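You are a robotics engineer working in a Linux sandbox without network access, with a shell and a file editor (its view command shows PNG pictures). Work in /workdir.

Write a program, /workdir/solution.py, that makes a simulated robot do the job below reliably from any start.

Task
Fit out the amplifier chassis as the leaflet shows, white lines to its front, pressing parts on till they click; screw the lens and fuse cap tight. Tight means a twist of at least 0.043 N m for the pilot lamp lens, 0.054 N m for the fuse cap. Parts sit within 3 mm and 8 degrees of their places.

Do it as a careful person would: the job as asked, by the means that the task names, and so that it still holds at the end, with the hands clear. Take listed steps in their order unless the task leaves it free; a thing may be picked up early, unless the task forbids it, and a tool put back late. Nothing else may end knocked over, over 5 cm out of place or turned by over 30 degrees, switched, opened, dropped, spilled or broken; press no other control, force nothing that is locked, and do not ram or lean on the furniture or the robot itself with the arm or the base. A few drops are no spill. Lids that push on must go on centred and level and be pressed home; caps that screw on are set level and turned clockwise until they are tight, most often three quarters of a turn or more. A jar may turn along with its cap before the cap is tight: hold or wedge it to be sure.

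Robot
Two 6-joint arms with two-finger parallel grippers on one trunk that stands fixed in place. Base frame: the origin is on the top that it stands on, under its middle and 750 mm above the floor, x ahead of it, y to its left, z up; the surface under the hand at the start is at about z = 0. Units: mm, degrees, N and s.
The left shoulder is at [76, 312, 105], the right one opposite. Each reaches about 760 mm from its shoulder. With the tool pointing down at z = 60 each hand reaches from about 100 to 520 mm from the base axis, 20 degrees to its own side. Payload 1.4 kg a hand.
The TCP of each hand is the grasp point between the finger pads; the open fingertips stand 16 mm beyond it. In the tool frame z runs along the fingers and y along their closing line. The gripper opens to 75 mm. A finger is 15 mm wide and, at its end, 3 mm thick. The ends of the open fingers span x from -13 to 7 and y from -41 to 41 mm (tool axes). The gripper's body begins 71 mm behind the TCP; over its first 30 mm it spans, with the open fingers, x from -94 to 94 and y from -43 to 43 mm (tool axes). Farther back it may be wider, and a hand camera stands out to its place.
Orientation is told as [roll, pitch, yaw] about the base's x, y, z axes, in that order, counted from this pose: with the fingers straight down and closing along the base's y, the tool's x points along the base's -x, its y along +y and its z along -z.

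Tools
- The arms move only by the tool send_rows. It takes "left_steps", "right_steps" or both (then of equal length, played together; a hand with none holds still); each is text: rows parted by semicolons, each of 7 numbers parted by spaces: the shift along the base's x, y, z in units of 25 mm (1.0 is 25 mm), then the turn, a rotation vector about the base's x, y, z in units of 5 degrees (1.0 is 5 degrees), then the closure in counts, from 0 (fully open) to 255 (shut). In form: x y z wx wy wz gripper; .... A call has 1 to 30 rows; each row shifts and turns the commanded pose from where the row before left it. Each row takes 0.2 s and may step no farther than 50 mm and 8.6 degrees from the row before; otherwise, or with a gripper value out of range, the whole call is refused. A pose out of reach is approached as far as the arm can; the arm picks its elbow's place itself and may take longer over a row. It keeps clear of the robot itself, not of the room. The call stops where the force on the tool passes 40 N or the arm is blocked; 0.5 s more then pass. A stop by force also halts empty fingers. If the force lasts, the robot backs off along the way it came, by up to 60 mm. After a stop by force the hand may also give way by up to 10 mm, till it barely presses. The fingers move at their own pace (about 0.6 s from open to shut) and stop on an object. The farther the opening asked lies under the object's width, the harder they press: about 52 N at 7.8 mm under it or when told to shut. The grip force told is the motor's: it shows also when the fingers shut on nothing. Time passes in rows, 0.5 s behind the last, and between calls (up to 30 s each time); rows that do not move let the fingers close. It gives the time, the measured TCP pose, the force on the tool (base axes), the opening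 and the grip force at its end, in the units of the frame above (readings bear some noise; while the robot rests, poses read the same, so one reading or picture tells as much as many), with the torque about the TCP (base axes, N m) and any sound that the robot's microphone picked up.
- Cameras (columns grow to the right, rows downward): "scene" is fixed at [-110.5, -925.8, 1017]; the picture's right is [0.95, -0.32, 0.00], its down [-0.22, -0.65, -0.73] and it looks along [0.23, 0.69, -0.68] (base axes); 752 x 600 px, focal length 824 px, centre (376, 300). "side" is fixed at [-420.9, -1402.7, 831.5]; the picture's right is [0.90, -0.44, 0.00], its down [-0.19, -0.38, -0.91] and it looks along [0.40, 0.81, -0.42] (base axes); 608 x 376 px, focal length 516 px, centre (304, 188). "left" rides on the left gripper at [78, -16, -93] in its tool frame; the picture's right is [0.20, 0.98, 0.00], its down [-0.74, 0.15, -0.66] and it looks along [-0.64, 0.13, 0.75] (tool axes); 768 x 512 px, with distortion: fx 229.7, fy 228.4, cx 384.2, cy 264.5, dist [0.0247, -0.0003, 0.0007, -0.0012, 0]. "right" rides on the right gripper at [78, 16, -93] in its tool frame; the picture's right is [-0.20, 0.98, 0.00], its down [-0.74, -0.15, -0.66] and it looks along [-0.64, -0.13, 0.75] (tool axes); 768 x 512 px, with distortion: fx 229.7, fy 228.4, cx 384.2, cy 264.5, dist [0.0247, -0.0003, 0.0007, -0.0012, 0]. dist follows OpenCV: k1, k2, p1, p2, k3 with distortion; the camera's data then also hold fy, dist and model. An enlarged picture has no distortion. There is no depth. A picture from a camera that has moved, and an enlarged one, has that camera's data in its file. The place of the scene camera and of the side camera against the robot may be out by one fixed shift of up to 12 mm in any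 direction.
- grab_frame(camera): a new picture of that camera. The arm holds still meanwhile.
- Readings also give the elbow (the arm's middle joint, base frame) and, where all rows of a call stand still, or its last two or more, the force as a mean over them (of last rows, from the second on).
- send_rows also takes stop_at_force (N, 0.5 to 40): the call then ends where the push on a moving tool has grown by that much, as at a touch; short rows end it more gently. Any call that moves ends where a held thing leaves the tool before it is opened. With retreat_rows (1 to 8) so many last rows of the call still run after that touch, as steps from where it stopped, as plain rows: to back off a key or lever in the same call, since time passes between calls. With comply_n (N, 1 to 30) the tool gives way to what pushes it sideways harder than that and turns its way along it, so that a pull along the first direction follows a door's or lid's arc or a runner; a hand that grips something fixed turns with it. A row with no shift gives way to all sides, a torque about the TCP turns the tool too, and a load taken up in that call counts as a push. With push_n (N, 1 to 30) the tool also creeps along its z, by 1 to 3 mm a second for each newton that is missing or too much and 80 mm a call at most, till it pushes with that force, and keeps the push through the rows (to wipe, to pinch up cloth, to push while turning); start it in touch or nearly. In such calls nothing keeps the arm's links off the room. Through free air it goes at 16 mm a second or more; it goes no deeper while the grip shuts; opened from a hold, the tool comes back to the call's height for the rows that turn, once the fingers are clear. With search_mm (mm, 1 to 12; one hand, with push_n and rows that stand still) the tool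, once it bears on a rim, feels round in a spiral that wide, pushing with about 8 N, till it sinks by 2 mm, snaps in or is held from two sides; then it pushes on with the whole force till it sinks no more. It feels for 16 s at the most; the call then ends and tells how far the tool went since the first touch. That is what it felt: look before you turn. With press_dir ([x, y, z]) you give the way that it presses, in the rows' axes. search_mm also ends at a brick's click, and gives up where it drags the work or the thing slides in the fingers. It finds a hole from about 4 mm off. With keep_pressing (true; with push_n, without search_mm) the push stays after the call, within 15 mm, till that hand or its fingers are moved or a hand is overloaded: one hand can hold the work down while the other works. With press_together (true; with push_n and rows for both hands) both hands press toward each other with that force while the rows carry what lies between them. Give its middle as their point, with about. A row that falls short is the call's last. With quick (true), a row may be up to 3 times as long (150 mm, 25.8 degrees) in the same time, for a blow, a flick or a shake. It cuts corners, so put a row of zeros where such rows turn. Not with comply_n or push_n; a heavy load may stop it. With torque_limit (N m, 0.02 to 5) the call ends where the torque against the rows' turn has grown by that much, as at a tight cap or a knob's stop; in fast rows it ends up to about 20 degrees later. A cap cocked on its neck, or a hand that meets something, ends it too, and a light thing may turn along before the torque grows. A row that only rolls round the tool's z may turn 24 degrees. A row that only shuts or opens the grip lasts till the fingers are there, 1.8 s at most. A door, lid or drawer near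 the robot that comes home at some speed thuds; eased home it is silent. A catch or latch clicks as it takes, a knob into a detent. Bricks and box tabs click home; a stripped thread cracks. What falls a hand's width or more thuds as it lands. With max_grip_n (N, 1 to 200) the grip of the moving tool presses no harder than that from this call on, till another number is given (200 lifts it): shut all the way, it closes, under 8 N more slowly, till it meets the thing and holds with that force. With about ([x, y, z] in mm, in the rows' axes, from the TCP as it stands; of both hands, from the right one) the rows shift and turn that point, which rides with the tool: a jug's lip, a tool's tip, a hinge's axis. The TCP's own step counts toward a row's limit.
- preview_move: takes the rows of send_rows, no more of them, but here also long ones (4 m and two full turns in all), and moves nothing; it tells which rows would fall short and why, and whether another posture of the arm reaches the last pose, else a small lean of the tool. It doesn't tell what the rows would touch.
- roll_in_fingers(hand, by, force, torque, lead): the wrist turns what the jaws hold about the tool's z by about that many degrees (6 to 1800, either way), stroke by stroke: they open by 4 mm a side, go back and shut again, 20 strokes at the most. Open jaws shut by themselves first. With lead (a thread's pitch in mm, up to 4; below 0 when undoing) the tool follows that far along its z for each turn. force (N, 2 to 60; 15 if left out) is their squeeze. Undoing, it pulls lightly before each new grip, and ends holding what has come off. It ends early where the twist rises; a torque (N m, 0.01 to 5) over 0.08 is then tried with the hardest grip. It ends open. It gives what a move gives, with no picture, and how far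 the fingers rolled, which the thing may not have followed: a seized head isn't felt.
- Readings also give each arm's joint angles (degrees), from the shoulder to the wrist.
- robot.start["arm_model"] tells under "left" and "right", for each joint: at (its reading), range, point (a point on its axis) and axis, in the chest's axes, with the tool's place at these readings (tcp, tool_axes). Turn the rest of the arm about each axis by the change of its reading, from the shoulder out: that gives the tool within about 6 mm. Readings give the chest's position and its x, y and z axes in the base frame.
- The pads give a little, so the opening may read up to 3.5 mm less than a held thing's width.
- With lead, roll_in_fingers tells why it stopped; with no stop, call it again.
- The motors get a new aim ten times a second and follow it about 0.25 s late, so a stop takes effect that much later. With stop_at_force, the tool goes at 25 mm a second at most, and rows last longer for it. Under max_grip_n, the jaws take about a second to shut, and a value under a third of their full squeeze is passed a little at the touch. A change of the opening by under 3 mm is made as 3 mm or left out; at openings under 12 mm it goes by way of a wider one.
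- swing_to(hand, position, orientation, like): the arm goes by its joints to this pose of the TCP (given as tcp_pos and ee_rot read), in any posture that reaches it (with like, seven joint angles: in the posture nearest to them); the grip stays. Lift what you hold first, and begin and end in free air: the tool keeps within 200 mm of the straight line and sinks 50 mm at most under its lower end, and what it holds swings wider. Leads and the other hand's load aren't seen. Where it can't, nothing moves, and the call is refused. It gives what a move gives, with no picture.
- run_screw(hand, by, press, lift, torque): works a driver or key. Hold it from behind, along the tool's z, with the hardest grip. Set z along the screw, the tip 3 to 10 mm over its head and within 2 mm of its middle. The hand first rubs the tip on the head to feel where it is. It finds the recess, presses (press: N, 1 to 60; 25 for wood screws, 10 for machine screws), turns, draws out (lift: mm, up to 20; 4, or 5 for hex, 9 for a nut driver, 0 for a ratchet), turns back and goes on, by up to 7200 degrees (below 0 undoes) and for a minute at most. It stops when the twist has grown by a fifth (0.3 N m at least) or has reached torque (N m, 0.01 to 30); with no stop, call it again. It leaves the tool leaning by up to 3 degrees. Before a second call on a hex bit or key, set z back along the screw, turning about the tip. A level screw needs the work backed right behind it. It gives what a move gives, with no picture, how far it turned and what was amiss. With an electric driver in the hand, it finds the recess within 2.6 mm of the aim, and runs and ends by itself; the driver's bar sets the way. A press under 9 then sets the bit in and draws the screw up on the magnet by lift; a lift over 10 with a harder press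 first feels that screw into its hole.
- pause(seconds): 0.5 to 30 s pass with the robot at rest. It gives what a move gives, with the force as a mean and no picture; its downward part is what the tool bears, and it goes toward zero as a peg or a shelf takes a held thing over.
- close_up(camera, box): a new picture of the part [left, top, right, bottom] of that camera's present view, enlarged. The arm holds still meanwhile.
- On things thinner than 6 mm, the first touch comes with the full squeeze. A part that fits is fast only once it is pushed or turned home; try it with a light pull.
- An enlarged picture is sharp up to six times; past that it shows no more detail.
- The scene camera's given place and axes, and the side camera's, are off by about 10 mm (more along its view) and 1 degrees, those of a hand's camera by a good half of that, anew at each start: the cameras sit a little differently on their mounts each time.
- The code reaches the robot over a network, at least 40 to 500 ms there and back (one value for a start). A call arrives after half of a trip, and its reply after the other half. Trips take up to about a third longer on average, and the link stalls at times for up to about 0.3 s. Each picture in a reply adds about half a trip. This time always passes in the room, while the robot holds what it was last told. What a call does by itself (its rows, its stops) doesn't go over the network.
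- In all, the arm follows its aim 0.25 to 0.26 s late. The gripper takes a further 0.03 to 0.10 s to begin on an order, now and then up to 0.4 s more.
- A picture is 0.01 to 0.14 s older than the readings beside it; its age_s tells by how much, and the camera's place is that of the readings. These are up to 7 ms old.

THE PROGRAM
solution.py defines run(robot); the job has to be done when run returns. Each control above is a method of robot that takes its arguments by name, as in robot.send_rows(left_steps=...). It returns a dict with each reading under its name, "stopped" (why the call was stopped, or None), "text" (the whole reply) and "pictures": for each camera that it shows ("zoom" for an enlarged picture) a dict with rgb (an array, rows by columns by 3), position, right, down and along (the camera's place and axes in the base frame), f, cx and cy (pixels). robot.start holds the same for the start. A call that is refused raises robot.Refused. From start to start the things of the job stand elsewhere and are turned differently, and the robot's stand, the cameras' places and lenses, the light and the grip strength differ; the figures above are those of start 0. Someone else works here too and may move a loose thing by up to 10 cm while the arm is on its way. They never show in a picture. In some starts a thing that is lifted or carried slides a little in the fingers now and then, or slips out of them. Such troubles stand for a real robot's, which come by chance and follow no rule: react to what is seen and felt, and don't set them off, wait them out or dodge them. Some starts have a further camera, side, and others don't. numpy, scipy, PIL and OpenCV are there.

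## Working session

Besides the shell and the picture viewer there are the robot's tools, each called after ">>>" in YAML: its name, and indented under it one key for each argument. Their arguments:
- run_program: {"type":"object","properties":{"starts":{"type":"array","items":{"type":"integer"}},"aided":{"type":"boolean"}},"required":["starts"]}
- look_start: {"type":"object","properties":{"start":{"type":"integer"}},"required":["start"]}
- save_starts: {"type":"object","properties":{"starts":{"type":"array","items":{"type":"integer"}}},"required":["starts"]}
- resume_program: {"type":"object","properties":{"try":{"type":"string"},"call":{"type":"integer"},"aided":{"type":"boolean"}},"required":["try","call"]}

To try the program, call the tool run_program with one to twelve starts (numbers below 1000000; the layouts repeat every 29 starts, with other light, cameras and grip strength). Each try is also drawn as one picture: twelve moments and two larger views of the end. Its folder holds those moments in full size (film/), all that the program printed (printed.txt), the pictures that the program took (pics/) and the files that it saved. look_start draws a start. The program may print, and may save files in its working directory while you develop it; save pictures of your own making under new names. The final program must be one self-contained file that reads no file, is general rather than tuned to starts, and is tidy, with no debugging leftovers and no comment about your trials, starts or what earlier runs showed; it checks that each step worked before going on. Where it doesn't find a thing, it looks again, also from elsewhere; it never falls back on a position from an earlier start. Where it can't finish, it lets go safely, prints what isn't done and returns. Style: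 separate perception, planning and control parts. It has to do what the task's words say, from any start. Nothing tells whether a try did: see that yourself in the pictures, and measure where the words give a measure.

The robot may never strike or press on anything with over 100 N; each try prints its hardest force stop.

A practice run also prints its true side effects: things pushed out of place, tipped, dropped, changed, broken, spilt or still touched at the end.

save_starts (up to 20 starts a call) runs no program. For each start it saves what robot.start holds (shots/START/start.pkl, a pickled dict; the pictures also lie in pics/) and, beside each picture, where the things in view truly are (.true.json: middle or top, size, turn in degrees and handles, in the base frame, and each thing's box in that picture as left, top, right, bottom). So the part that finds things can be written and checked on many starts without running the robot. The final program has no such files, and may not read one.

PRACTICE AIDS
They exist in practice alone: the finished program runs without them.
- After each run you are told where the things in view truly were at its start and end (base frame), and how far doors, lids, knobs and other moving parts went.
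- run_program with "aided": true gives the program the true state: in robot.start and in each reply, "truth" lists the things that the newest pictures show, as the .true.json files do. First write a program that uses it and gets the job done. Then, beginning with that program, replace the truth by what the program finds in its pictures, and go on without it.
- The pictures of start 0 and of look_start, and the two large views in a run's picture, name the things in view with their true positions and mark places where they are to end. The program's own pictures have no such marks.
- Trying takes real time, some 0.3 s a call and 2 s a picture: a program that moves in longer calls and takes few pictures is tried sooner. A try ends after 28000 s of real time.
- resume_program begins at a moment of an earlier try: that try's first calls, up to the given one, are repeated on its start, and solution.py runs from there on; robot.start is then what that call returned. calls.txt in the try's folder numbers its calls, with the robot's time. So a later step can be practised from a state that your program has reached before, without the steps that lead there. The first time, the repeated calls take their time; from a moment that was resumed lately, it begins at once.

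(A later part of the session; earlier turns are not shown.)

```bash
cd /workdir; cat b.sh l.sh exp/h.py exp/x1.py dev/fake.py dev/p1.py dev/p5.py dev/lib.py; ls runs | tail -40; df -h . | tail -1
```

```text
#!/bin/sh
# ./b.sh NAME: src + logging harness + exp/NAME.py ; ./b.sh alone: the deliverable
if [ -z "$1" ]; then cat src/*.py > solution.py; else cat src/*.py exp/h.py exp/$1.py > solution.py; fi; python -c "import ast;ast.parse(open('solution.py').read())"
#!/bin/sh
# ./l.sh RUN START [from] [to] [width]
grep -v "joints allow a turn" runs/$1_start$2/log.txt | grep -v "^ *[0-9]* *[0-9]*      [a-z]* .* sc[0-9]*$" | cut -c1-${5:-170} | sed -n "${3:-1},${4:-9999}p"

# ---------------------------------------------------------------- development harness
import resource, pickle, time, builtins, traceback, os
np.set_printoptions(precision=1,suppress=True,linewidth=190)
_out=open('log.txt','w'); _pk=open('views.pkl','wb')
START=int(os.getcwd().split('start')[-1]) if 'start' in os.getcwd() else 0
CYS={0:100,1:200,2:100,3:200,4:200,5:200,6:200,7:50,8:100,9:200,10:100,11:150,12:200,13:200,14:150,15:50,16:100,17:100,18:150,19:200,20:200,21:200,22:200,23:150,24:100,25:100,26:100,27:50,28:150}
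NAMES={POWER:'power',RECTIFIER:'rect',CAPACITOR:'filter',PREAMP:'preamp',SHIELD:'tube sh',FUSE:'mains',LENS:'pilot',CAP:'fuse cap',BLACK_KNOB:'ampl',RED_KNOB:'ampl'}
class H: t=0; calls=0; truth=[]; n=0; job=None; loud=False; t0=time.time()
def log(*a): builtins.print(f'{H.calls:4d} {H.t:5.0f}',*[re.sub(' +',' ',str(x)).replace('[ ','[') if isinstance(x,np.ndarray) else x for x in a],file=_out,flush=True)
def print(*a): log('PRINT',*a); builtins.print(*a)
def usage(): r=resource.getrusage(0); return f'cpu {r.ru_utime+r.ru_stime:.0f} mem {r.ru_maxrss//1024} real {time.time()-H.t0:.0f}'
class Spy:
    def __init__(s,robot): s.robot=robot; s.start=robot.start; s.Refused=robot.Refused
    def __getattr__(s,n):
        f=getattr(s.robot,n)
        def g(**k):
            H.calls+=1
            try: r=f(**k)
            except s.Refused as e: log('   REFUSED',str(e)[:300]); raise
            H.t=r.get('t',H.t)
            if r.get('truth'): H.truth=r['truth']
            if n not in('grab_frame','close_up'):
                x=' | '.join(l for l in r['text'].split('\n') if not l.startswith(('left_','right_','chest','t:','truth')) and l.strip() and 'joints allow' not in l and not l.startswith('stops so far'))
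                if x: log('   >',x[:260])
            return r
        return g
def true_of(part):
    ts=[(vec(*t['centre'])-(259.3,CYS[START%29],0),t) for t in H.truth if t['name'].startswith(NAMES[part.kind]) and 'centre' in t]
    if not ts: return None
    p,t=min(ts,key=lambda x:norm(x[0]-part.middle)); return p,t['yaw']-90,t['tilt']
def tell(part):
    s=f"{part.kind.name[:9]} {re.sub(' +',' ',str(part.middle))} t{part.tilt:.1f}"+(f" l{heading(part.T[:3,0]):.0f}{'' if part.line_seen else '?'}" if part.kind.line else ''); t=true_of(part)
    if t and norm(t[0]-part.middle)<25: s+=f" | err {re.sub(' +',' ',str(part.middle-t[0]))} t{t[2]}"+(f" dl{wrap(heading(part.T[:3,0])-t[1]):.0f}" if part.kind.line and t[2]<30 else '')
    return s
def keep(view,tag,**more):
    d={k:v for k,v in view.__dict__.items() if k!='rgb'}; H.n+=1
    d.update(more,tag=tag,n=H.n,call=H.calls,shot=dict(view.shot.__dict__),truth=H.truth,jpg=cv2.imencode('.jpg',view.rgb[...,::-1],[cv2.IMWRITE_JPEG_QUALITY,95])[1],
             parts=[(p.kind.name,p.T.copy(),p.line_seen,p.fitted) for p in H.job.cell.parts])
    pickle.dump(d,_pk); _pk.flush(); return f'#{H.n}'
class _P(pickle.Pickler):
    def persistent_id(s,o):
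        if isinstance(o,Spy): return 'robot'
        if isinstance(o,Kind): return 'kind:'+o.name
        if isinstance(o,Ground): return 'ground'
        if isinstance(o,type) and globals().get(o.__name__) is o and o.__module__==Spy.__module__: return o.__name__
class _U(pickle.Unpickler):
    def persistent_load(s,n):
        if n.startswith('kind:'): return next(k for k in KINDS if k.name==n[5:])
        return s.spy if n=='robot' else Ground() if n=='ground' else globals()[n]
def checkpoint(): _P(open(f'ck_{H.calls}.pkl','wb')).dump((H.calls,H.job))
def restore(robot,path):
    u=_U(open(path,'rb')); u.spy=Spy(robot); H.calls,H.job=u.load(); return H.job
def hook(owner,name):
    def deco(f):
        old=owner[name] if isinstance(owner,dict) else getattr(owner,name)
        def new(*a,**k): return f(old,*a,**k)
        owner.__setitem__(name,new) if isinstance(owner,dict) else setattr(owner,name,new)
    return deco
def st(arm):
    r=arm.reply; T=arm.tool; A=arm.aimed
    s=f"F{vec(*r[arm.name+'_force'])} Mz{r[arm.name+'_moment'][2]:.2f} gap{arm.gap:.1f} g{r[arm.name+'_gripper_force']:.0f} aim{A[:3,3]-T[:3,3]}"
    return re.sub(' +',' ',(f"foot{arm.part.T[:3,3]} t{arm.part.tilt:.1f} " if arm.part else f"tcp{T[:3,3]} ")+s).replace('[ ','[')
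G=globals()
@hook(Cell,'scan_of')
def _(old,cell,arm,whole,view,target,without=None):
    s=old(cell,arm,whole,view,target,without); s.tag=keep(view,'scan',arm=arm.name,target=target,placed=whole.placed,without=next((i for i,p in enumerate(cell.parts) if p is without),None))
    s.tag+=('' if whole.placed else ' unplaced')+f' cam{norm(whole.eye-arm.model.camera(whole.shot)[:3,3]):.1f}'; return s
@hook(Cell,'overview')
def _(old,cell,arm):
    T=arm.tool; v=old(cell,arm); d=arm.tool[:3,3]-T[:3,3]
    if norm(d)>1.5 and not cell.unseen[arm.name]: log('   model moved',d)
    return v
@hook(G,'find_again')
def _(old,part,scan,ground):
    m=part.middle; r=old(part,scan,ground); log('  again',scan.tag,r,f'moved {norm(part.middle-m):.1f} like {likeness(part,[scan]):.2f}',tell(part)); pickle.dump(dict(tag='result',n=H.n,kind=part.kind.name,T=part.T),_pk); return r
@hook(G,'find_in_hand')
def _(old,part,tool,scan):
    m=part.middle; r=old(part,tool,scan); log('  inhand',scan.tag,'SLID' if r else '','by',part.middle-m,f'like {likeness(part,[scan]):.2f}',tell(part)); pickle.dump(dict(tag='result',n=H.n,kind=part.kind.name,T=part.T),_pk); return r
@hook(G,'find_on_seat')
def _(old,part,scan):
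    r=old(part,scan); log('  onseat',scan.tag,r,f'like {likeness(part,[scan]):.2f}',tell(part)); pickle.dump(dict(tag='result',n=H.n,kind=part.kind.name,T=part.T),_pk); return r
@hook(Cell,'survey')
def _(old,cell,arm):
    n=len(cell.parts); old(cell,arm); log('SURVEY',arm.name,arm.model.x[:6],'missing',{k.name:c for k,c in cell.missing().items() if c and (k in LAID_OUT[arm.name] or k is FUSE)},usage())
    for p in cell.parts[n:]: log('    ',tell(p),f'sc{p.score:.0f}')
@hook(Cell,'search')
def _(old,cell,kind,near,*a,**k):
    log(' SEARCH',kind.name,near); before=list(cell.parts); r=old(cell,kind,near,*a,**k); log(' searched',r,[tell(p) for p in cell.parts if p not in before]); return r
@hook(Job,'fill')
def _(old,job,seat):
    checkpoint(); log('SEAT',seat.name,seat.kind.name,usage()); old(job,seat)
@hook(Job,'take')
def _(old,job,m,seat):
    tool=m.part.T@m.grip; log(' TAKE',m.arm.name,'SEAT' if m.seated else 'park',f"c{m.cost:.1f}",m.part.middle,f"t{m.part.tilt:.0f} lean{angle_between(m.grip[:3,2],-EZ):.0f} h{m.grip[2,3]:.0f} gap{m.gap:.0f} tool{angle_between(tool[:3,2],-EZ):.0f}>{angle_between((m.place@m.grip)[:3,2],-EZ):.0f} to",m.place[:3,3],f't{angle_between(m.place[:3,2],EZ):.0f}')
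    r=old(job,m,seat); log('  taken',r,st(m.arm) if r else ''); return r
@hook(Arm,'grip')
def _(old,arm,part,force):
    T=arm.tool; old(arm,part,force); log('  grip moved',arm.tool[:3,3]-T[:3,3],st(arm))
@hook(Arm,'release')
def _(old,arm,gap):
    T=arm.tool; s=st(arm); old(arm,gap); log('  release',s,'moved',arm.tool[:3,3]-T[:3,3])
@hook(Arm,'press')
def _(old,arm,q,force): old(arm,q,force); log('  press',force,st(arm),'CLICK' if arm.clicked else '')
@hook(Arm,'twist')
def _(old,arm,poses,torque):
    T=arm.tool; r=old(arm,poses,torque); log('  twist',f'{len(poses)*6} got {-heading((arm.tool@inv(T))[:3,0])%360:.0f}',r,st(arm)); return r
@hook(Arm,'glide')
def _(old,arm,*poses,**k):
    old(arm,*poses,**k)
    if H.loud: log('    glide',len(poses),st(arm))
@hook(Arm,'settle')
def _(old,arm,T,*a):
    d=pose_gap(arm.tool,T); n=H.calls; loud,H.loud=H.loud,False; old(arm,T,*a); H.loud=loud; e=pose_gap(arm.tool,T)
    if max(e)>1.2 or H.loud: log(f'    settle {d[0]:.1f}/{d[1]:.1f} > {e[0]:.1f}/{e[1]:.1f} in {H.calls-n}')
for _n in('slip_past','touch_down','is_stuck'):
    @hook(Job,_n)
    def _(old,job,*a,_n=_n):
        H.loud=True
        try: r=old(job,*a)
        finally: H.loud=False
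        log('  '+_n,r); return r
@hook(Job,'sweep')
def _(old,*a): r=old(*a); log('  sweep',r); return r
@hook(Cell,'travel')
def _(old,cell,arm,goal,gap=None):
    t=H.t; old(cell,arm,goal,gap); d=pose_gap(arm.tool,arm.model.tool(goal))
    if d[0]>5 or H.t-t>14: log(f'   travel off {d[0]:.1f}/{d[1]:.1f} {H.t-t:.0f}s',arm.q,goal)
SUBSETS=None
def run(robot):
    cv2.setNumThreads(1); job=H.job=Job(Spy(robot))
    try:
        if SUBSETS: job.seats=[job.seats[i] for i in SUBSETS[START//29%len(SUBSETS)]]
        try: job.run()
        except (Setback,GiveUp) as reason: print(f"Stopped: {reason}.")
        job.finish(); print('LEFT',[s.name for s in job.seats],usage())
    except Exception: log(traceback.format_exc()); builtins.print('EXC')
SUBSETS=[[0,1,2],[4,5,7,8],[10,11,12],[13,14,15,16]]
import sys
ARGS=sys.argv[1:]; sys.argv=['x']
exec(open('/workdir/dev/p1.py').read().split("if __name__")[0])
import traceback
class Fake:
    class Refused(Exception): pass
    def __init__(s,st):
        s.start=st; s.t=0; s.calls=0; s.pics=0
        s.cmd={n:pose_from_reading(st[n+'_tcp_pos'],st[n+'_ee_rot']) for n in('left','right')}; s.at=dict(s.cmd); s.gap={n:75.0 for n in s.cmd}; s.turn=0; s.worst=(99,''); s.snapped=set()
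    def reply(s,stopped=None,text=''):
        r={'stopped':stopped,'text':text}; s.calls+=1
        for n,T in s.at.items():
            r[n+'_tcp_pos']=T[:3,3]; r[n+'_ee_rot']=Rotation.from_matrix(T[:3,:3]@TOOL_DOWN.T).as_euler('xyz',degrees=True); r[n+'_finger_gap']=s.gap[n]; r[n+'_joint angles']=[0]*7
        return r
    def pause(s,seconds): s.t+=seconds; return s.reply()
    def send_rows(s,left_steps=None,right_steps=None,torque_limit=None,max_grip_n=None):
        n='left' if left_steps else 'right'; arm=next(a for a in s.job.cell.arms if a.name==n); text=''; s.t+=0.6
        rows=[vec(*r.split()) for r in (left_steps or right_steps).split(';')]; assert len(rows)<=30
        for r in rows:
            if not np.isfinite(r).all(): raise ValueError('nan row')
            if norm(r[:3])>2 or norm(r[3:6])*5>8.6: print('   REFUSED',r); raise s.Refused('row too long')
        for r in rows:
            s.t+=0.2; C=s.cmd[n]=pose(rot(r[3:6]*5)@s.cmd[n][:3,:3],s.cmd[n][:3,3]+25*r[:3]); q=arm.kinematics.inverse(C)
            want=75*(1-r[6]/255)
            if want>s.gap[n] or r[6]<255: s.gap[n]=want
            elif not arm.part: s.gap[n]=s.move.gap
            pressing=False
            if arm.part:
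                seat=s.job.seats[0]
                if getattr(s,'pressing',None) is not None:
                    pressing=True; text='heard: snap'; s.snapped.add(arm.part); continue
                P=Part(arm.part.kind,arm.model.tool(q,arm.play)@arm.held)
                if arm.part in s.snapped: continue
                g=P.T[2,3]-seat.home-0.8 if norm((P.T[:3,3]-seat.place)[:2])<9 else s.job.cell.ground.gap(P.kind,P.middle[None],P.axis[None])[0]+0.0
                if g<0 and (g>-16 or norm((P.T[:3,3]-seat.place)[:2])<9): C=shifted(C,-g*EZ)
                if torque_limit:
                    s.turn-=r[5]*5
                    if s.turn>1100: s.cmd[n]=s.at[n]; return s.reply('the torque grew')
            if arm.kinematics.margin(q)<-0.5: print('   LIMIT',n,q)
            s.at[n]=C
            if s.watch:
                cl=Clearance(arm.model,Room(s.job.cell.things(arm,arm.part or s.move and s.move.part)+s.job.cell.other(arm).solids()),s.gap[n]); q=arm.kinematics.inverse(C); c=cl.of_arm(q)
                if c<s.worst[0]:
                    (sh,el,wr,ro),T=arm.model.chain(q); P=np.concatenate([apply(T,cl.balls[:,:3]),np.linspace(el,wr,7),[(wr+ro)/2]]); d=cl.room.distances(P)-np.r_[cl.balls[:,3],[38]*8][:,None]; i,k=np.unravel_index(d.argmin(),d.shape)
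                    s.worst=(round(c,1),s.job.seats[0].name,[f.name for f in traceback.extract_stack()[-6:-2]],round(d.min(),1),cl.balls[i].round() if i<len(cl.balls) else i-len(cl.balls),cl.room.solids[k].T[:3,3].round(),cl.room.solids[k].half.round(),q.round())
        return s.reply(None,text)
def go(S):
    fa,parts=setup(S); st=pickle.load(open(f'/workdir/shots/{S}/start.pkl','rb')); R=Fake(st); job=R.job=Job(R); R.watch=False; R.move=None
    rnd=np.random.default_rng(S); g=globals()
    def survey(cell,arm):
        arm.model.x=fa[cell.arms.index(arm)].model.x; cell.parts=parts; cell.unseen[arm.name]=[]; cell.rest(arm); R.watch=arm.name=='right'
    Cell.survey=survey
    def look(cell,arm,part): R.pics+=2
    Cell.look_at=look; Cell.look_in_hand=lambda c,a:look(c,a,None)
    Cell.search=lambda *a,**k: print('   search') or False
    def again(part,scan,ground):
        if part.kind.line and not part.line_seen and part.tilt<30 and rnd.random()<0.5:
            part.T=part.T@pose(rot(EZ*rnd.normal(0,30))); part.line_seen=True
        return True
    g['find_again']=again; g['find_on_seat']=lambda *a:True
    def take(j,move,seat):
        R.move=move; R.turn=0; r=TAKE(j,move,seat)
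        if 'v' in ARGS: print('  ',seat.name,move.part.kind.name,move.arm.name,'seat' if move.seated else 'park',r,f't{R.t:.0f}',R.worst)
        if R.worst[0]<-0.5: print('   near',R.worst)
        R.worst=(99,''); return r
    Job.take=take
    def press(a,q,f):
        R.pressing=True; PRESS(a,q,f); R.pressing=None
    Arm.press=press
    def rel(a,gap): R.snapped.clear(); REL(a,gap)
    Arm.release=rel
    t0=time.time()
    while job.seats:
        try: job.run() if not R.watch else [ (job.fill(job.seats[0]),job.seats.pop(0))]
        except (Setback,GiveUp) as e: print('   STOP',e); job.finish(); job.seats.pop(0)
    job.finish()
    print('layout',S,f't {R.t:.0f} calls {R.calls} pics {R.pics} cpu {time.time()-t0:.0f}',flush=True)
TAKE,PRESS,REL=Job.take,Arm.press,Arm.release
for S in ARGS[0].split(','): go(int(S))
exec(open('/workdir/dev/lib.py').read())
F={}
for n in 'ab': F.update(pickle.load(open(f'/workdir/dev/found{n}.pkl','rb')))
KN={k.name:k for k in KINDS}
class A:
    def __init__(s,name,st,x):
        s.name=name; s.kinematics=Kinematics(st['arm_model'][name],st['chest position']); s.model=ArmModel(s.kinematics,vec(260,120,0)); s.model.x=x
        s.foot=s.model.on_bench(s.kinematics.base*(1,1,0)); s.q=vec(12*s.kinematics.sign_of_side,-28,108,80,0,0)
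    def solids(self):
        (shoulder, elbow, wrist, root), T = self.model.chain(self.q)
        return [post(shoulder + 45 * EZ, 65), rod(shoulder, elbow, 45), rod(elbow, wrist, 45), rod(wrist, root, 45),
                Solid(T @ pose(p=(5, 0, -120)), (105, 62, 60)), Solid(T @ pose(p=(-35, 0, -22)), (45, 50, 38))]
    def stand(self):
        x,y,_=self.model.on_bench(self.kinematics.base*(1,1,0))
        return [block((x-41,x+41,y-105,y+105),15),post(vec(x,y,130),48),post(self.model.on_bench(vec(-20,0,0))*(1,1,0)+700*EZ,75)]
def setup(s):
    st=pickle.load(open(f'/workdir/shots/{s}/start.pkl','rb')); D=data(SURVEY[s])
    arms=[A(n,st,D['x'][n]) for n in('left','right')]
    parts=[]
    for n in('left','right'):
        for name,T,sc,l in F[s,n]:
            p=Part(KN[name],T,sc); p.line_seen=l; parts.append(p)
    parts.append(Part(FUSE,pose(p=FUSE_STAND*(1,1,0)+9*EZ)))
    if s==23:
        parts.append(placed(POWER,vec(165,441,15.5),level(115))); parts.append(placed(PREAMP,vec(67,253,37),unit(vec(-0.3,0.1,0.9))))
    return arms,parts
def setup_truth(s,flip=0):
    st=pickle.load(open(f'/workdir/shots/{s}/start.pkl','rb')); x=np.zeros(25); x[14]=120-CY[s]
    arms=[A(n,st,x.copy()) for n in('left','right')]; parts=[]; rnd=np.random.default_rng(s)
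    kinds={v:k for k,v in NAMES.items() if 'knob' not in k.name}
    for t in truth(s):
        k=next((k for n,k in kinds.items() if t['name'].startswith(n)),None)
        if k is None or any(norm(p.middle-t['p'])<9 for p in parts): continue
        if t['tilt']<50: parts.append(placed(k,t['p'],EZ,level(t['yaw']-90))); parts[-1].line_seen=True
        else: parts.append(placed(k,t['p'],level(t['yaw']+90+180*((flip+rnd.integers(2))%2)),-EZ))
    for k in (BLACK_KNOB,)*3+(RED_KNOB,)*2+(CAP,LENS,FUSE):
        while sum(p.kind is k for p in parts)<k.count:
            p=Part(k,pose(rot(EZ*rnd.uniform(0,360)),FUSE_STAND*(1,1,0)+9*EZ if k is FUSE else (rnd.uniform(-105,75),rnd.uniform(-440,-230),9))); p.line_seen=True
            if k is FUSE or all(overlap(p,o)<-12 for o in parts): parts.append(p)
    return arms,parts
if __name__=='__main__':
  ground=Ground(); random=np.random.default_rng(0)
  for s in [int(a) for a in sys.argv[1].split(',')]:
    arms,parts=setup(s); print('=== layout',s,CY[s]); n=0; T0=time.time()
    for seat in leaflet():
        for step in range(5):
            t0=time.time(); options=[p for p in parts if p.kind is seat.kind and not p.fitted]
            if not options: print(seat.name,'no part'); break
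            pl=[]
            for p in options:
                base=floors()+fixtures()+furniture()+[so for o in parts if o is not p for so in o.solids()]
                rooms={a:Room(base+a.stand()+arms[1-i].solids()) for i,a in enumerate(arms)}
                pl.append(Planner(rooms,ground,p,seat,0.0,random))
            if not any(x.can_be_taken() for x in pl):
                for x in pl: x.reach_in()
                print('   reach in')
            for how in('to_seat','upright','laid_down'):
                m=cheapest(getattr(x,how)() for x in pl)
                if np.isfinite(m.cost): break
            if not np.isfinite(m.cost): print('  ',seat.name,seat.kind.name,'NO MOVE',[(p.middle.round().tolist(),round(p.tilt),x.can_be_taken(),[len(f[0]) for f in x.fits.values()]) for p,x in zip(options,pl)],f'{time.time()-t0:.1f}s'); break
            p=m.part; tool=p.T@m.grip; t2=m.place@m.grip; n+=1
            print(f"   {seat.kind.name[:8]:8s} {how:9s} {m.arm.name[0]} c{m.cost:.1f} from {p.middle.round()} t{p.tilt:.0f} lean {angle_between(m.grip[:3,2],-EZ):.0f} h{m.grip[2,3]:.0f} tool {angle_between(tool[:3,2],-EZ):.0f}->{angle_between(t2[:3,2],-EZ):.0f} to {m.place[:3,3].round()} {time.time()-t0:.1f}s")
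            p.T=m.place
            if m.seated: p.fitted=True; break
    print('moves',n,f'cpu {time.time()-T0:.0f}')
import sys
ARGS=sys.argv[1:]; sys.argv=['x']
exec(open('/workdir/dev/p1.py').read().split("if __name__")[0])
ground=Ground(); random=np.random.default_rng(0)
for s in [int(a) for a in ARGS[0].split(',')]:
  for flip in (0,1):
    arms,parts=setup_truth(s,flip); n=0; T0=time.time()
    for seat in leaflet()[:int(ARGS[1])]:
        for step in range(5):
            options=[p for p in parts if p.kind is seat.kind and not p.fitted]
            if not options: print(s,seat.name,'no part'); break
            def pl(spare=12): return [Planner({a:Room(floors()+fixtures()+furniture()+[so for o in parts if o is not p for so in o.solids()]+a.stand()+arms[1-i].solids()) for i,a in enumerate(arms)},ground,p,seat,0.0,random,spare) for p in options]
            m=next_move(pl()); how=''
            for spare in (12,8):
                if m is None: m=next_move([x.reach_in() for x in pl(spare)]); how=f'reach{spare}'
            if m is None: print('  ',s,flip,seat.kind.name,'NO MOVE',[(p.middle.round().tolist(),round(heading(p.axis))) for p in options]); parts.remove(options[0]); break
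            p=m.part; n+=1
            if how or m.gap<1.4*p.kind.radius: print('  ',s,flip,seat.kind.name,how,p.middle.round(),round(heading(p.axis)),f'gap {m.gap:.0f} cost {m.cost:.0f} lean {angle_between(m.grip[:3,2],-EZ):.0f}')
            p.T=m.place
            if m.seated: p.fitted=True; break
        else: print('  ',s,flip,seat.name,'LOOP')
    print(s,'moves',n,f'cpu {time.time()-T0:.0f}',flush=True)
import pickle,sys,glob,json,os,time
for _f in sorted(glob.glob('/workdir/src/*.py')): exec(compile(open(_f).read(),_f,'exec'))
sys.path.insert(0,'/workdir/dev')
from mont import mont
np.set_printoptions(precision=2,suppress=True,linewidth=170)
def loadlog(d):
    L=pickle.load(open(d+'/log.pkl','rb'))
    return L
def getview(d,i,L=None):
    L=L or loadlog(d); p=dict(L[i]); p['rgb']=cv2.imread(f'{d}/p{i:03d}.jpg')[...,::-1]; v=View(p); v.meta=L[i]; return v
def picview(d,name):
    p=json.load(open(f'{d}/pics/{name}.json')); p['rgb']=cv2.imread(f'{d}/pics/{name}.png')[...,::-1]; return View(p)
def rectify(v,z,x0,x1,y0,y1,s=2,grid=50):
    X,Y=np.meshgrid(np.arange(x1,x0,-1/s),np.arange(y1,y0,-1/s),indexing='ij')
    px=v.project(np.stack([X,Y,np.full_like(X,z)],-1)); im=v.sample(px,v.rgb); im[~v.inside(px,0)]=0
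    im=np.ascontiguousarray(im[...,::-1]).astype(np.uint8)
    if grid:
        for x in range(-1000,1000,grid):
            if x0<x<x1: r=int((x1-x)*s); im[r,::4]=(0,255,255); cv2.putText(im,str(x),(0,r-2),0,0.35,(0,255,255))
            if y0<x<y1: c=int((y1-x)*s); im[::4,c]=(0,255,255); cv2.putText(im,str(x),(c+1,im.shape[0]-3),0,0.35,(0,255,255))
    return im
def bgr(v): return np.ascontiguousarray(v.rgb[...,::-1]).astype(np.uint8)
def dots(im,px,c=(0,255,0),s=1):
    for p in np.asarray(px).reshape(-1,2):
        if np.all(np.abs(p)<5000): cv2.circle(im,(int((p[0]*s-0.5)*8),int((p[1]*s-0.5)*8)),6,c,-1,cv2.LINE_AA,3)
def thaw(d):
    v=View.__new__(View); v.__dict__.update({k:x for k,x in d.items() if k!='jpg'})
    v.rgb=cv2.imdecode(d['jpg'],1)[...,::-1].copy()
    s=Shot.__new__(Shot); s.__dict__.update(d['shot']); v.shot=s; return v
def data(d):
    return pickle.load(open(d+'/data.pkl','rb'))
def views(d,tag=None,arm=None):
    return [thaw(v) for v in data(d)['views'] if (tag is None or v['tag']==tag) and (arm is None or v.get('arm')==arm)]
SURVEY={int(os.path.dirname(f).split('start')[1]):os.path.dirname(f) for f in sorted(glob.glob('/workdir/runs/01[0-2]_start*/data.pkl'))}
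CY={0:100,1:200,2:100,3:200,4:200,5:200,6:200,7:50,8:100,9:200,10:100,11:150,12:200,13:200,14:150,15:50,16:100,17:100,18:150,19:200,20:200,21:200,22:200,23:150,24:100,25:100,26:100,27:50,28:150}
def truth(s):
    out={}
    T=list(data(SURVEY[s])['truth']) if s in SURVEY else []
    for f in glob.glob(f'/workdir/shots/{s}/pics/*.true.json'): T+=json.load(open(f))['things']
    for t in T:
        if 'centre' in t: out[(t['name'],tuple(t['centre']))]=dict(t,p=vec(*t['centre'])-(259.3,CY[s],0))
    return list(out.values())
def gain(im,g=None):
    g=g or 200/np.percentile(im,95); return np.clip(im*g,0,255).astype(np.uint8)
def draw_solids(im,v,solids,c=(0,255,0),s=1):
    import itertools
    for so in solids:
        h=so.half
        if so.round:
            a=np.linspace(0,2*np.pi,24); L=[np.stack([h[0]*np.cos(a),h[0]*np.sin(a),0*a+z],1) for z in(-h[2],h[2])]
        else:
            C=[vec(*k)*h for k in itertools.product((-1,1),repeat=3)]; L=[np.linspace(a,b,30) for a in C for b in C if (a!=b).sum()==1 and (a<=b).all()]
        for l in L:
            P=apply(so.T,l); P[:,2]=np.maximum(P[:,2],0); ok=((P-v.eye)@v.T[:3,2]>0.35*np.linalg.norm(P-v.eye,axis=1)); px=v.project(P)[ok]*s-0.5
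            if len(px)>1: cv2.polylines(im,[np.clip(px*8,-1e5,1e5).astype(np.int32)],False,c,1,cv2.LINE_AA,3)
    return im
cv2.setNumThreads(1)
KINDS=[POWER,RECTIFIER,CAPACITOR,PREAMP,SHIELD,FUSE,LENS,CAP,BLACK_KNOB,RED_KNOB]
NAMES={POWER:'power',RECTIFIER:'rect',CAPACITOR:'filter',PREAMP:'preamp',SHIELD:'tube sh',FUSE:'mains',LENS:'pilot',CAP:'fuse cap',BLACK_KNOB:'ampl',RED_KNOB:'ampl'}
def survey_scans(s,arm,idx):
    D=data(SURVEY[s]); x=D['x'][arm]; sd=1 if arm=='left' else -1; out=[]
    fy=300*sd-CY[s]; room=Room(floors()+fixtures()+furniture()+[block((-240,-158,fy-105,fy+105),15),post(vec(-199,fy,130),45)])
    V=[v for v in D['views'] if v['tag']=='zoom' and v['arm']==arm]
    for i in idx:
        if i>=len(V): continue
        v=thaw(V[i]); tool=v.T@inv(nudged(pose(p=CAMERA_AT),x[19:25])@pose(p=-CAMERA_AT)@v.shot.lens); b=hand_balls(75,sd)
        v.hand=np.column_stack([apply(tool,b[:,:3]),b[:,3]]); out.append(Scan(v,room,norm(v.eye-v.target)))
    return out
def draw_part(im,v,part,c=(0,255,0),s=1,off=(0,0)):
    pr=probes_of(part.kind); tw=unit(v.eye-part.middle); row=int(round(angle_between(tw,part.axis)/5))
    P=apply(pose(frame_on_axis(part.axis,tw+1e-3*EX) if abs(tw@part.axis)<0.99 else np.column_stack([cross(unit(cross(part.axis,tw)),part.axis),unit(cross(part.axis,tw)),part.axis]),part.T[:3,3]),pr.edges[pr.edge_weights[row]>0.2,:3])
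    if ((P-v.eye)@v.T[:3,2]).min()>20: dots(im,v.project(P)-off,c,s)
def crop(v,part,size=200,draw=True):
    m=v.project(part.middle); r=(part.kind.length/2+12)*v.f[0]/max(20,(part.middle-v.eye)@v.T[:3,2]); s=size/2/r
    im=cv2.warpAffine(bgr(v),np.array([[s,0,size/2-s*m[0]+0.5*s-0.5],[0,s,size/2-s*m[1]+0.5*s-0.5]]),(size,size),flags=cv2.INTER_CUBIC); im=gain(im,min(4,210/(np.percentile(im,98)+1)))
    if draw: draw_part(im,v,part,s=s,off=m-r)
    return im
011_start7
011_start8
012_start0
012_start11
012_start12
012_start18
012_start22
012_start23
012_start4
012_start5
012_start6
013_start12
014_start12
015_start12
016_start12
017_start12
018_start12
019_start12
020_start12
021_start12
022_start12
023_start104
023_start17
023_start46
023_start75
024_start120
024_start123
024_start141
024_start29
024_start36
024_start41
024_start65
024_start70
024_start76
024_start87
024_start94
024_start99
025_start0
025_start1
026_start0
/dev/vda        252G  2.1G   80G   3% /
```

View /workdir/start0/pics/000_scene.png

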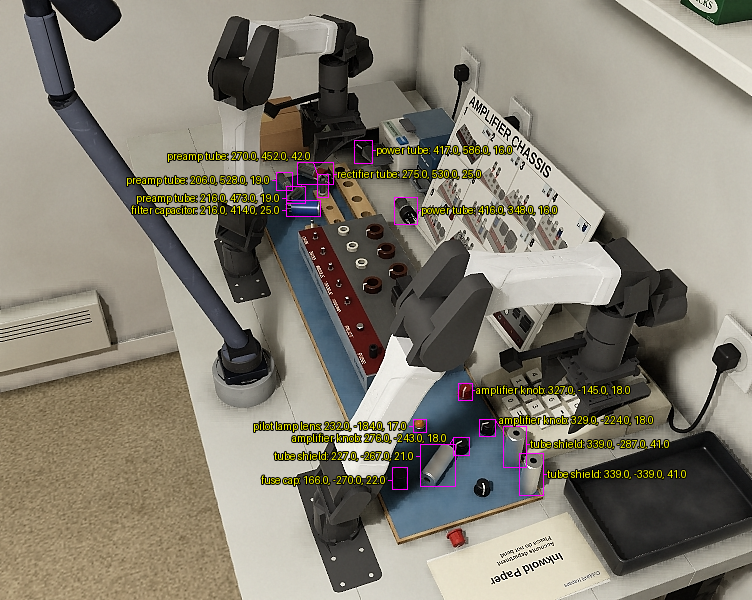

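```bash
cd /workdir; ./l.sh 024 41 1 140 190
```

```text
  43    65    travel off 2.0/0.3 25s [11.4 -28.1 107.8 80. -0.3 -0.7] [12. -28. 108. 80. 0. 0.]
  43    65 SURVEY left [-0.1 0.5 0.3 -0.6 -0.8 -0.5] missing {} cpu 28 mem 314 real 185
  79   106 SURVEY right [-0.2 0.5 0.5 1.3 -3. -2. ] missing {} cpu 42 mem 314 real 269
  79   106 SEAT preamp socket 1 preamp tube cpu 42 mem 314 real 269
  79   106  TAKE left park c37.1 [-36.3 442.3 19.9] t91 lean105 h31 gap20 tool14>15 to [-52. 415. 19.2] t90
  82   113   again #16 cam0.3 True moved 0.7 like 0.65 preamp tu [-35.7 442.1 19.5] t88.0 | err [0.6 0.1 0.5] t90
  86   118   grip moved [0.5 -1.2 -0.3] foot[-63.4 446. 18.6] t88.0 F[-0.7 -0.9 0.2] Mz-0.01 gap19.4 g51 aim[0.1 1. 1.2]
  87   121   taken True foot[-60.7 480.4 38.4] t88.0 F[-0.8 -2.1 0. ] Mz0.03 gap19.4 g50 aim[-2.4 2.2 5.7]
  88   127    travel off 5.2/0.7 6s [57.8 28.3 90.1 70.2 -12.6 56.2] [57.3 28.1 91.6 68.6 -13. 56.2]
  90   127   inhand #17 cam0.3  by [1.8 -0.1 -0.6] like 0.69 preamp tu [-78.7 416.8 37.6] t91.0 | err [ 1.6 -2.2 -0.4] t92
  91   130     glide 1 foot[-50.2 415.4 19.2] t90.1 F[0.4 -0.2 1.8] Mz-0.03 gap19.4 g51 aim[-2.1 -0.5 -3.9]
  92   131     glide 1 foot[-51.3 415.1 19.7] t90.0 F[0.7 0.2 -0.6] Mz-0.04 gap19.4 g50 aim[-0.6 -0.3 -0.9]
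  92   131   touch_down None
  93   132   release foot[-51.3 415.1 19.7] t90.0 F[0.7 0.2 -0.6] Mz-0.04 gap19.4 g50 aim[-0.6 -0.3 -0.9] moved [0. -0.1 -1.2]
  94   133  TAKE left park c16.7 [-79.3 415.2 19.7] t90 lean50 h25 gap20 tool40>50 to [-80. 400. 9.] t0
  97   141   again #18 cam0.2 True moved 8.2 like 0.77 preamp tu [-79.1 423.4 19.6] t88.9 | err [1.2 0.4 0.6] t90
  97   141   taken False 
  97   141  TAKE left park c16.9 [-79.1 423.4 19.6] t89 lean50 h25 gap20 tool39>50 to [-80. 415. 9.] t0
 100   143   again #19 cam0.2 True moved 0.7 like 0.73 preamp tu [-78.6 423.5 19.1] t90.4 | err [1.7 0.5 0.1] t90
 104   148   grip moved [0.3 0.2 -0.4] foot[-50.6 423.7 19.3] t90.4 F[-0.4 0.4 0.7] Mz0.05 gap19.2 g51 aim[0.3 -0.1 -0.4]
 105   150   taken True foot[-44.9 422. 39.4] t90.4 F[0.1 -0.1 -1. ] Mz-0.01 gap19.2 g51 aim[-0.8 1.7 5.4]
 108   156   inhand #20 unplaced cam0.0  by [1.7 0.2 0.2] like 0.46 preamp tu [-78.4 416.1 54.7] t1.7 | err [ 1.9 -1.9 -1.3] t1
 109   158     glide 1 foot[-79. 415.6 7.1] t0.5 F[-0.3 -0.9 0.7] Mz-0.02 gap19.2 g51 aim[-0.8 -0.5 -2.1]
 110   159     glide 1 foot[-78.5 415.5 7.2] t0.5 F[0.4 0.2 -0.4] Mz0.01 gap19.2 g51 aim[-1.5 -0.4 -0.4]
 110   159   touch_down None
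 111   160   release foot[-78.5 415.5 7.2] t0.5 F[0.4 0.2 -0.4] Mz0.01 gap19.2 g51 aim[-1.5 -0.4 -0.4] moved [-0.7 0.2 -0. ]
 112   162  TAKE left SEAT c2.9 [-78.5 415.3 35.2] t1 lean0 h37 gap20 tool1>0 to [-3. 165. 60.] t0
 115   167   again #21 cam0.2 True moved 3.2 like 0.79 preamp tu [-79.8 418. 36. ] t0.0 | err [ 0.5 0. -1. ] t0
 120   174   grip moved [-0.4 -0.1 -0. ] foot[-79.8 418. 8. ] t0.0 F[0.5 0.3 0.6] Mz-0.02 gap19.6 g51 aim[-0.5 -0.3 0.2]
 121   175   taken True foot[-80.6 417.4 28.9] t0.6 F[0.2 -0.1 0.7] Mz-0.01 gap19.6 g51 aim[0.7 0.7 4. ]
 124   180   inhand #22 cam0.4  by [0.5 0.7 -0. ] like 0.42 preamp tu [ -2.7 167.2 105.4] t1.7 | err [ 0.6 0.2 -0.6] t1
 127   183     glide 1 foot[-1.5 164.5 60.8] t0.1 F[0.8 0.9 2.2] Mz-0.05 gap19.4 g51 aim[-1.5 0.6 -0.6]
 127   183   slip_past True
 128   185   press 12 foot[-1. 164.9 59.8] t0.1 F[-1.2 -0.2 11.6] Mz-0.01 gap19.4 g51 aim[4.7 1.6 -13.4] 
 129   186   press 20 foot[-0.8 165.3 58.5] t0.1 F[-0.6 0.3 20.9] Mz0.03 gap19.4 g51 aim[8.4 2. -22.7] CLICK
 131   189   release foot[-1.7 165.4 59.5] t0.2 F[0. 0.6 1.6] Mz0.02 gap19.4 g51 aim[-1.3 -0.3 -1. ] moved [0.1 -0.2 -0. ]
 134   191   onseat #23 cam0.3 True like 0.44 preamp tu [ -3. 165. 88.] t0.0 | err [0.3 0. 0. ] t0
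 134   191 SEAT preamp socket 2 preamp tube cpu 50 mem 314 real 452
 134   191  TAKE left park c38.1 [-32.8 345.8 19.3] t90 lean90 h27 gap20 tool0>0 to [-52. 370. 19.2] t90
 137   196   again #24 cam0.4 True moved 1.9 like 0.74 preamp tu [-34.3 346.8 19.6] t88.2 | err [1. 0.8 0.6] t90
 141   200     settle 4.1/0.1 > 2.6/0.5 in 1
 142   201   grip moved [-0.2 0.1 -0. ] foot[-17.3 369. 18.7] t88.2 F[0.7 0.3 0.7] Mz-0.05 gap19.0 g51 aim[1.8 0.8 1.8]
 143   203   taken True foot[-16.5 368.6 39.6] t87.3 F[0.1 0. -0.9] Mz-0.01 gap19.0 g51 aim[3.2 0.9 4.2]
 146   206   inhand #25 cam0.1  by [0.3 0.5 -1.1] like 0.65 preamp tu [-78. 371. 33.9] t91.5 | err [ 1.3 -0. -1.1] t92
 147   209     glide 1 foot[-53.1 370.4 18.6] t90.3 F[-0.3 0.3 1. ] Mz0.00 gap19.0 g51 aim[0.9 -0.5 -3.3]
 148   209     glide 1 foot[-53.2 370.1 18.9] t90.3 F[-0.4 0.9 0.5] Mz-0.04 gap19.0 g51 aim[1.2 -0.3 -0.6]
 148   209   touch_down None
 149   210   release foot[-53.2 370.1 18.9] t90.3 F[-0.4 0.9 0.5] Mz-0.04 gap19.0 g51 aim[1.2 -0.3 -0.6] moved [-0.3 -0.5 -0.4]
 150   212  TAKE left park c17.4 [-81.2 370.3 18.8] t90 lean57 h38 gap20 tool33>57 to [-80. 355. 9.] t0
 153   219   again #26 cam0.4 True moved 1.5 like 0.77 preamp tu [-81.2 370.8 20.2] t92.9 | err [ 1.1 -0.2 1.2] t90
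 156   223     settle 3.1/0.5 > 1.6/0.5 in 1
 157   224   grip moved [0. 1.2 0.1] foot[-53.2 371. 21.6] t92.9 F[-0.8 -0.3 1.7] Mz-0.03 gap19.0 g52 aim[-1.3 -0.4 0.3]
 158   226   taken True foot[-46.3 371.5 43.8] t93.0 F[-0.3 -0.4 -0.8] Mz0.00 gap19.0 g51 aim[-2. -0.2 3.3]
 161   232   inhand #27 unplaced cam0.0  by [-0.4 0. -0.6] like 0.61 preamp tu [-80.9 355.1 53.4] t0.6 | err [-1.6 -0.9 -0.6] t2
 162   235     glide 1 foot[-79.8 356.2 8. ] t0.4 F[0. 0.9 2. ] Mz-0.02 gap19.0 g51 aim[0. -1.1 -2.9]
 163   236     glide 1 foot[-79.6 355.6 8.3] t0.3 F[-2. 2. 0.2] Mz-0.01 gap19.0 g51 aim[-0.2 -0.5 -0.6]
 163   236   touch_down None
 164   237   release foot[-79.6 355.6 8.3] t0.3 F[-2. 2. 0.2] Mz-0.01 gap19.0 g51 aim[-0.2 -0.5 -0.6] moved [0.1 -0.1 -0.2]
 165   238  TAKE left SEAT c2.9 [-79.7 355.5 36.3] t0 lean0 h37 gap20 tool0>0 to [-3. 113. 60.] t0
 168   244   again #28 cam0.7 True moved 2.4 like 0.79 preamp tu [-77.6 356.8 36.4] t0.0 | err [ 0.7 -0.2 -0.6] t0
 170   247     settle 1.3/0.1 > 1.3/0.1 in 0
 171   248   grip moved [0.1 0.9 0.2] foot[-77.6 356.8 8.4] t0.0 F[0.3 0.3 1.6] Mz0.05 gap19.2 g51 aim[-0.4 -1.4 -1.3]
 172   250   taken True foot[-77.1 356.4 30.8] t0.6 F[0. 0.7 -0.6] Mz0.01 gap19.2 g51 aim[-0.3 -0.1 2.7]
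 175   255   inhand #29 cam0.3  by [1.3 0.5 0.1] like 0.42 preamp tu [ -0.6 115.1 106.3] t1.8 | err [ 0.7 0.1 -0.7] t1
 180   260     glide 1 foot[-2.1 113.5 61. ] t0.4 F[0.5 -1.2 3. ] Mz0.00 gap19.0 g51 aim[-0.6 -0.3 -0.8]
 180   260   slip_past True
 181   262   press 12 foot[-1.3 113.1 60.2] t0.4 F[-0.4 -0.4 12.1] Mz-0.02 gap19.0 g51 aim[5. 0.3 -13. ] 
 182   263   press 20 foot[-1.1 113.2 59. ] t0.2 F[-0.9 -0.5 19.3] Mz0.00 gap19.0 g51 aim[8.4 0.4 -21.7] CLICK
 184   266   release foot[-1.8 113.4 59.9] t0.2 F[1. -1. 0.6] Mz0.00 gap19.0 g51 aim[-1.1 -0.3 -0.9] moved [0. -0.1 -0. ]
 187   268   onseat #30 cam0.2 True like 0.47 preamp tu [ -3. 113. 88.] t0.0 | err [0.3 0. 0. ] t0
 187   268 SEAT preamp tube 1 shield cpu 55 mem 314 real 611
 187   268  TAKE left park c17.9 [80.6 -334.4 41.1] t0 lean25 h50 gap26 tool25>25 to [-65. -260. 9.] t0
 190   275   again #31 cam0.2 True moved 0.5 like 0.71 shield [ 80.6 -334.5 41.6] t0.0 | err [0.9 0.5 0.6] t0
 193   278     settle 1.5/0.5 > 1.3/0.2 in 2
 196   281   grip moved [-0.1 0.1 0.1] foot[80.6 -334.5 10.1] t0.0 F[1.1 -0.3 1.3] Mz0.01 gap24.0 g51 aim[-0.3 -0.7 0.3]
 197   283   taken True foot[81.3 -333.7 33.2] t0.3 F[-0.6 1. -1.2] Mz-0.01 gap24.0 g51 aim[-0.6 -0.1 1.8]
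 200   287   inhand #32 cam0.7  by [0.9 -0.3 0.6] like 1.08 shield [ -60.6 -260.8 53.7] t0.4 | err [-0.3 -0.8 -0.3] t1
 201   290     glide 1 foot[-65.3 -258.8 9.4] t0.2 F[0.3 -0.4 2.5] Mz-0.02 gap24.0 g52 aim[0.3 -1.2 -4.4]
 202   290     glide 1 foot[-65.3 -258.7 9.6] t0.3 F[0.1 -0.1 -0.3] Mz-0.02 gap24.0 g50 aim[0.5 -1.2 -0.5]
 202   290   touch_down None
 203   292   release foot[-65.3 -258.7 9.6] t0.3 F[0.1 -0.1 -0.3] Mz-0.02 gap24.0 g50 aim[0.5 -1.2 -0.5] moved [-0.8 -0.4 -0. ]
 204   293  TAKE left SEAT c4.0 [-65.4 -258.7 41.1] t0 lean0 h23 gap26 tool0>0 to [-3. 165. 59.5] t0
 205   298    travel off 5.2/0.5 5s [-62.8 28.2 73.8 77.7 1.7 -63.5] [-62.8 28.4 74.8 76.8 2.2 -63.2]
 207   298   again #33 cam0.3 True moved 1.2 like 0.94 shield [ -64.7 -257.8 40.6] t0.0 | err [ 0.6 0.2 -0.4] t0
 210   301     settle 1.7/0.5 > 2.2/0.1 in 2
 212   304     settle 4.1/0.8 > 2.2/0.3 in 1
 213   305   grip moved [0.4 -0.2 0.2] foot[-64.7 -257.8 9.1] t0.0 F[0. 0.1 0.7] Mz0.00 gap24.0 g51 aim[-0.6 -0.1 1.9]
 214   307   taken True foot[-64.6 -256. 28.6] t0.7 F[0.1 -0.3 -0.5] Mz0.00 gap24.0 g52 aim[-0.1 -1.3 5.5]
 217   312   inhand #34 cam0.3  by [0.4 0.2 0.4] like 0.36 shield [ -0.7 163.7 157.9] t1.0 | err [0.6 0.7 0.9] t0
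 221   317     glide 1 foot[-3.4 165.3 105.2] t0.2 F[0.3 0. 0.3] Mz-0.02 gap24.0 g51 aim[0.3 -0.4 -0.2]
 221   317   slip_past True
 222   320     glide 1 foot[-2.8 165.2 61.4] t0.1 F[0.2 0.6 0. ] Mz0.02 gap24.0 g51 aim[-0.2 -0.2 -1.2]
 222   320   slip_past True
 223   322   press 12 foot[-1.5 165.4 59.8] t0.1 F[-0.1 -0.6 9.5] Mz0.00 gap24.0 g51 aim[3.3 0.8 -12.5] 
 224   323   press 20 foot[-1.5 165.2 58.4] t0.1 F[-1. -0.9 17.3] Mz0.01 gap24.0 g51 aim[6. 1.7 -22. ] CLICK
 226   325   release foot[-2.3 164.9 59.3] t0.1 F[0.6 -0.7 0.3] Mz0.02 gap24.0 g51 aim[-0.7 0. -0.9] moved [0.2 -0.8 0.1]
 229   328   onseat #35 cam0.4 True like 0.63 shield [ -3. 165. 91.] t0.0 | err [0.3 0. 0. ] t0
 229   328 SEAT preamp tube 2 shield cpu 58 mem 314 real 714
 229   328  TAKE left park c18.4 [80.9 -386.4 40.9] t0 lean40 h27 gap26 tool40>40 to [-65. -260. 9.] t0
 233   337   again #36 unplaced cam0.0 True moved 5.4 like 0.86 shield [ 86.2 -386.4 39.8] t4.8 | err [ 6.5 0.6 -1.2] t0
 236   341     settle 2.4/0.5 > 2.6/0.2 in 2
 238   343     settle 1.8/0.2 > 1.6/0.2 in 1
 239   344   grip moved [0.6 -0.6 0.5] foot[83.6 -385.7 8.4] t4.8 F[0.7 0.7 -0.5] Mz0.02 gap24.0 g51 aim[-0.1 0.8 0.9]
 240   346   taken True foot[85.5 -386.9 32.6] t4.7 F[-1.3 2.5 -1. ] Mz0.03 gap24.0 g50 aim[-0.1 -0. 0.7]
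 243   350   inhand #37 unplaced cam0.0 SLID by [-1.2 5.4 2.4] like 0.79 shield [ -65.2 -253.1 53.6] t9.4 | err [-0.9 0.9 -0.4] t5
 244   352     glide 1 foot[-65. -260.6 10. ] t0.6 F[-0.2 2.2 3.9] Mz-0.01 gap24.0 g51 aim[0.1 0.5 -5. ]
 245   353     glide 1 foot[-64.8 -260.9 11.7] t0.6 F[0.6 1.2 0.4] Mz-0.01 gap24.0 g51 aim[-0.2 0.7 -2. ]
 245   353   touch_down None
 246   354   release foot[-64.8 -260.9 11.7] t0.6 F[0.6 1.2 0.4] Mz-0.01 gap24.0 g51 aim[-0.2 0.7 -2. ] moved [-0.6 -0.4 -0. ]
 247   355  TAKE left SEAT c4.1 [-64.9 -260.6 43.2] t1 lean0 h23 gap26 tool1>0 to [-3. 113. 59.5] t0
 250   361   again #38 cam0.3 True moved 2.8 like 0.99 shield [ -64.7 -258.9 41. ] t0.0 | err [0.6 0.1 0. ] t0
 253   366     settle 1.4/0.3 > 2.6/0.5 in 1
 254   367   grip moved [0.3 0.1 0. ] foot[-64.7 -258.9 9.5] t0.0 F[-0.1 -0.7 -0.8] Mz0.01 gap24.4 g51 aim[0.5 0.2 2.4]
 255   368   taken True foot[-65.1 -258.1 30.8] t0.9 F[-0.3 1.4 -0.1] Mz-0.03 gap24.4 g50 aim[0.2 -0.6 3.7]
 258   374   inhand #39 cam0.4  by [0.3 0.6 0.1] like 0.38 shield [ -1.5 110.1 154.8] t1.2 | err [-0.2 -0.9 -0.2] t0
 263   379     glide 1 foot[-2.5 113.5 105.9] t0.1 F[-1.6 -0.4 -0.4] Mz0.01 gap24.4 g51 aim[-0.5 -0.5 -0.9]
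 263   379   slip_past True
 264   382     glide 1 foot[-2.3 113.1 61.6] t0.2 F[0.5 0.5 -0.1] Mz0.00 gap24.4 g52 aim[-0.7 -0.2 -1.3]
 264   382   slip_past True
 265   384   press 12 foot[-1.6 112.7 60.2] t0.4 F[-0.4 -1.2 10.2] Mz0.00 gap24.4 g51 aim[3.6 -1.8 -12.2] 
 266   385   press 20 foot[-2. 112. 58.6] t0.2 F[-0.6 0.4 18. ] Mz-0.02 gap24.4 g51 aim[6.6 -2.4 -21.1] CLICK
 268   388   release foot[-2.4 112.4 59.8] t0.2 F[0.9 0.8 0.4] Mz-0.03 gap24.4 g51 aim[-0.6 0.7 -1.1] moved [-0.2 0.1 -0.1]
 271   390   onseat #40 cam0.2 True like 0.77 shield [ -3. 113. 91.] t0.0 | err [0.3 0. 0. ] t0
 272   393 PRINT LEFT [] cpu 62 mem 314 real 829
```

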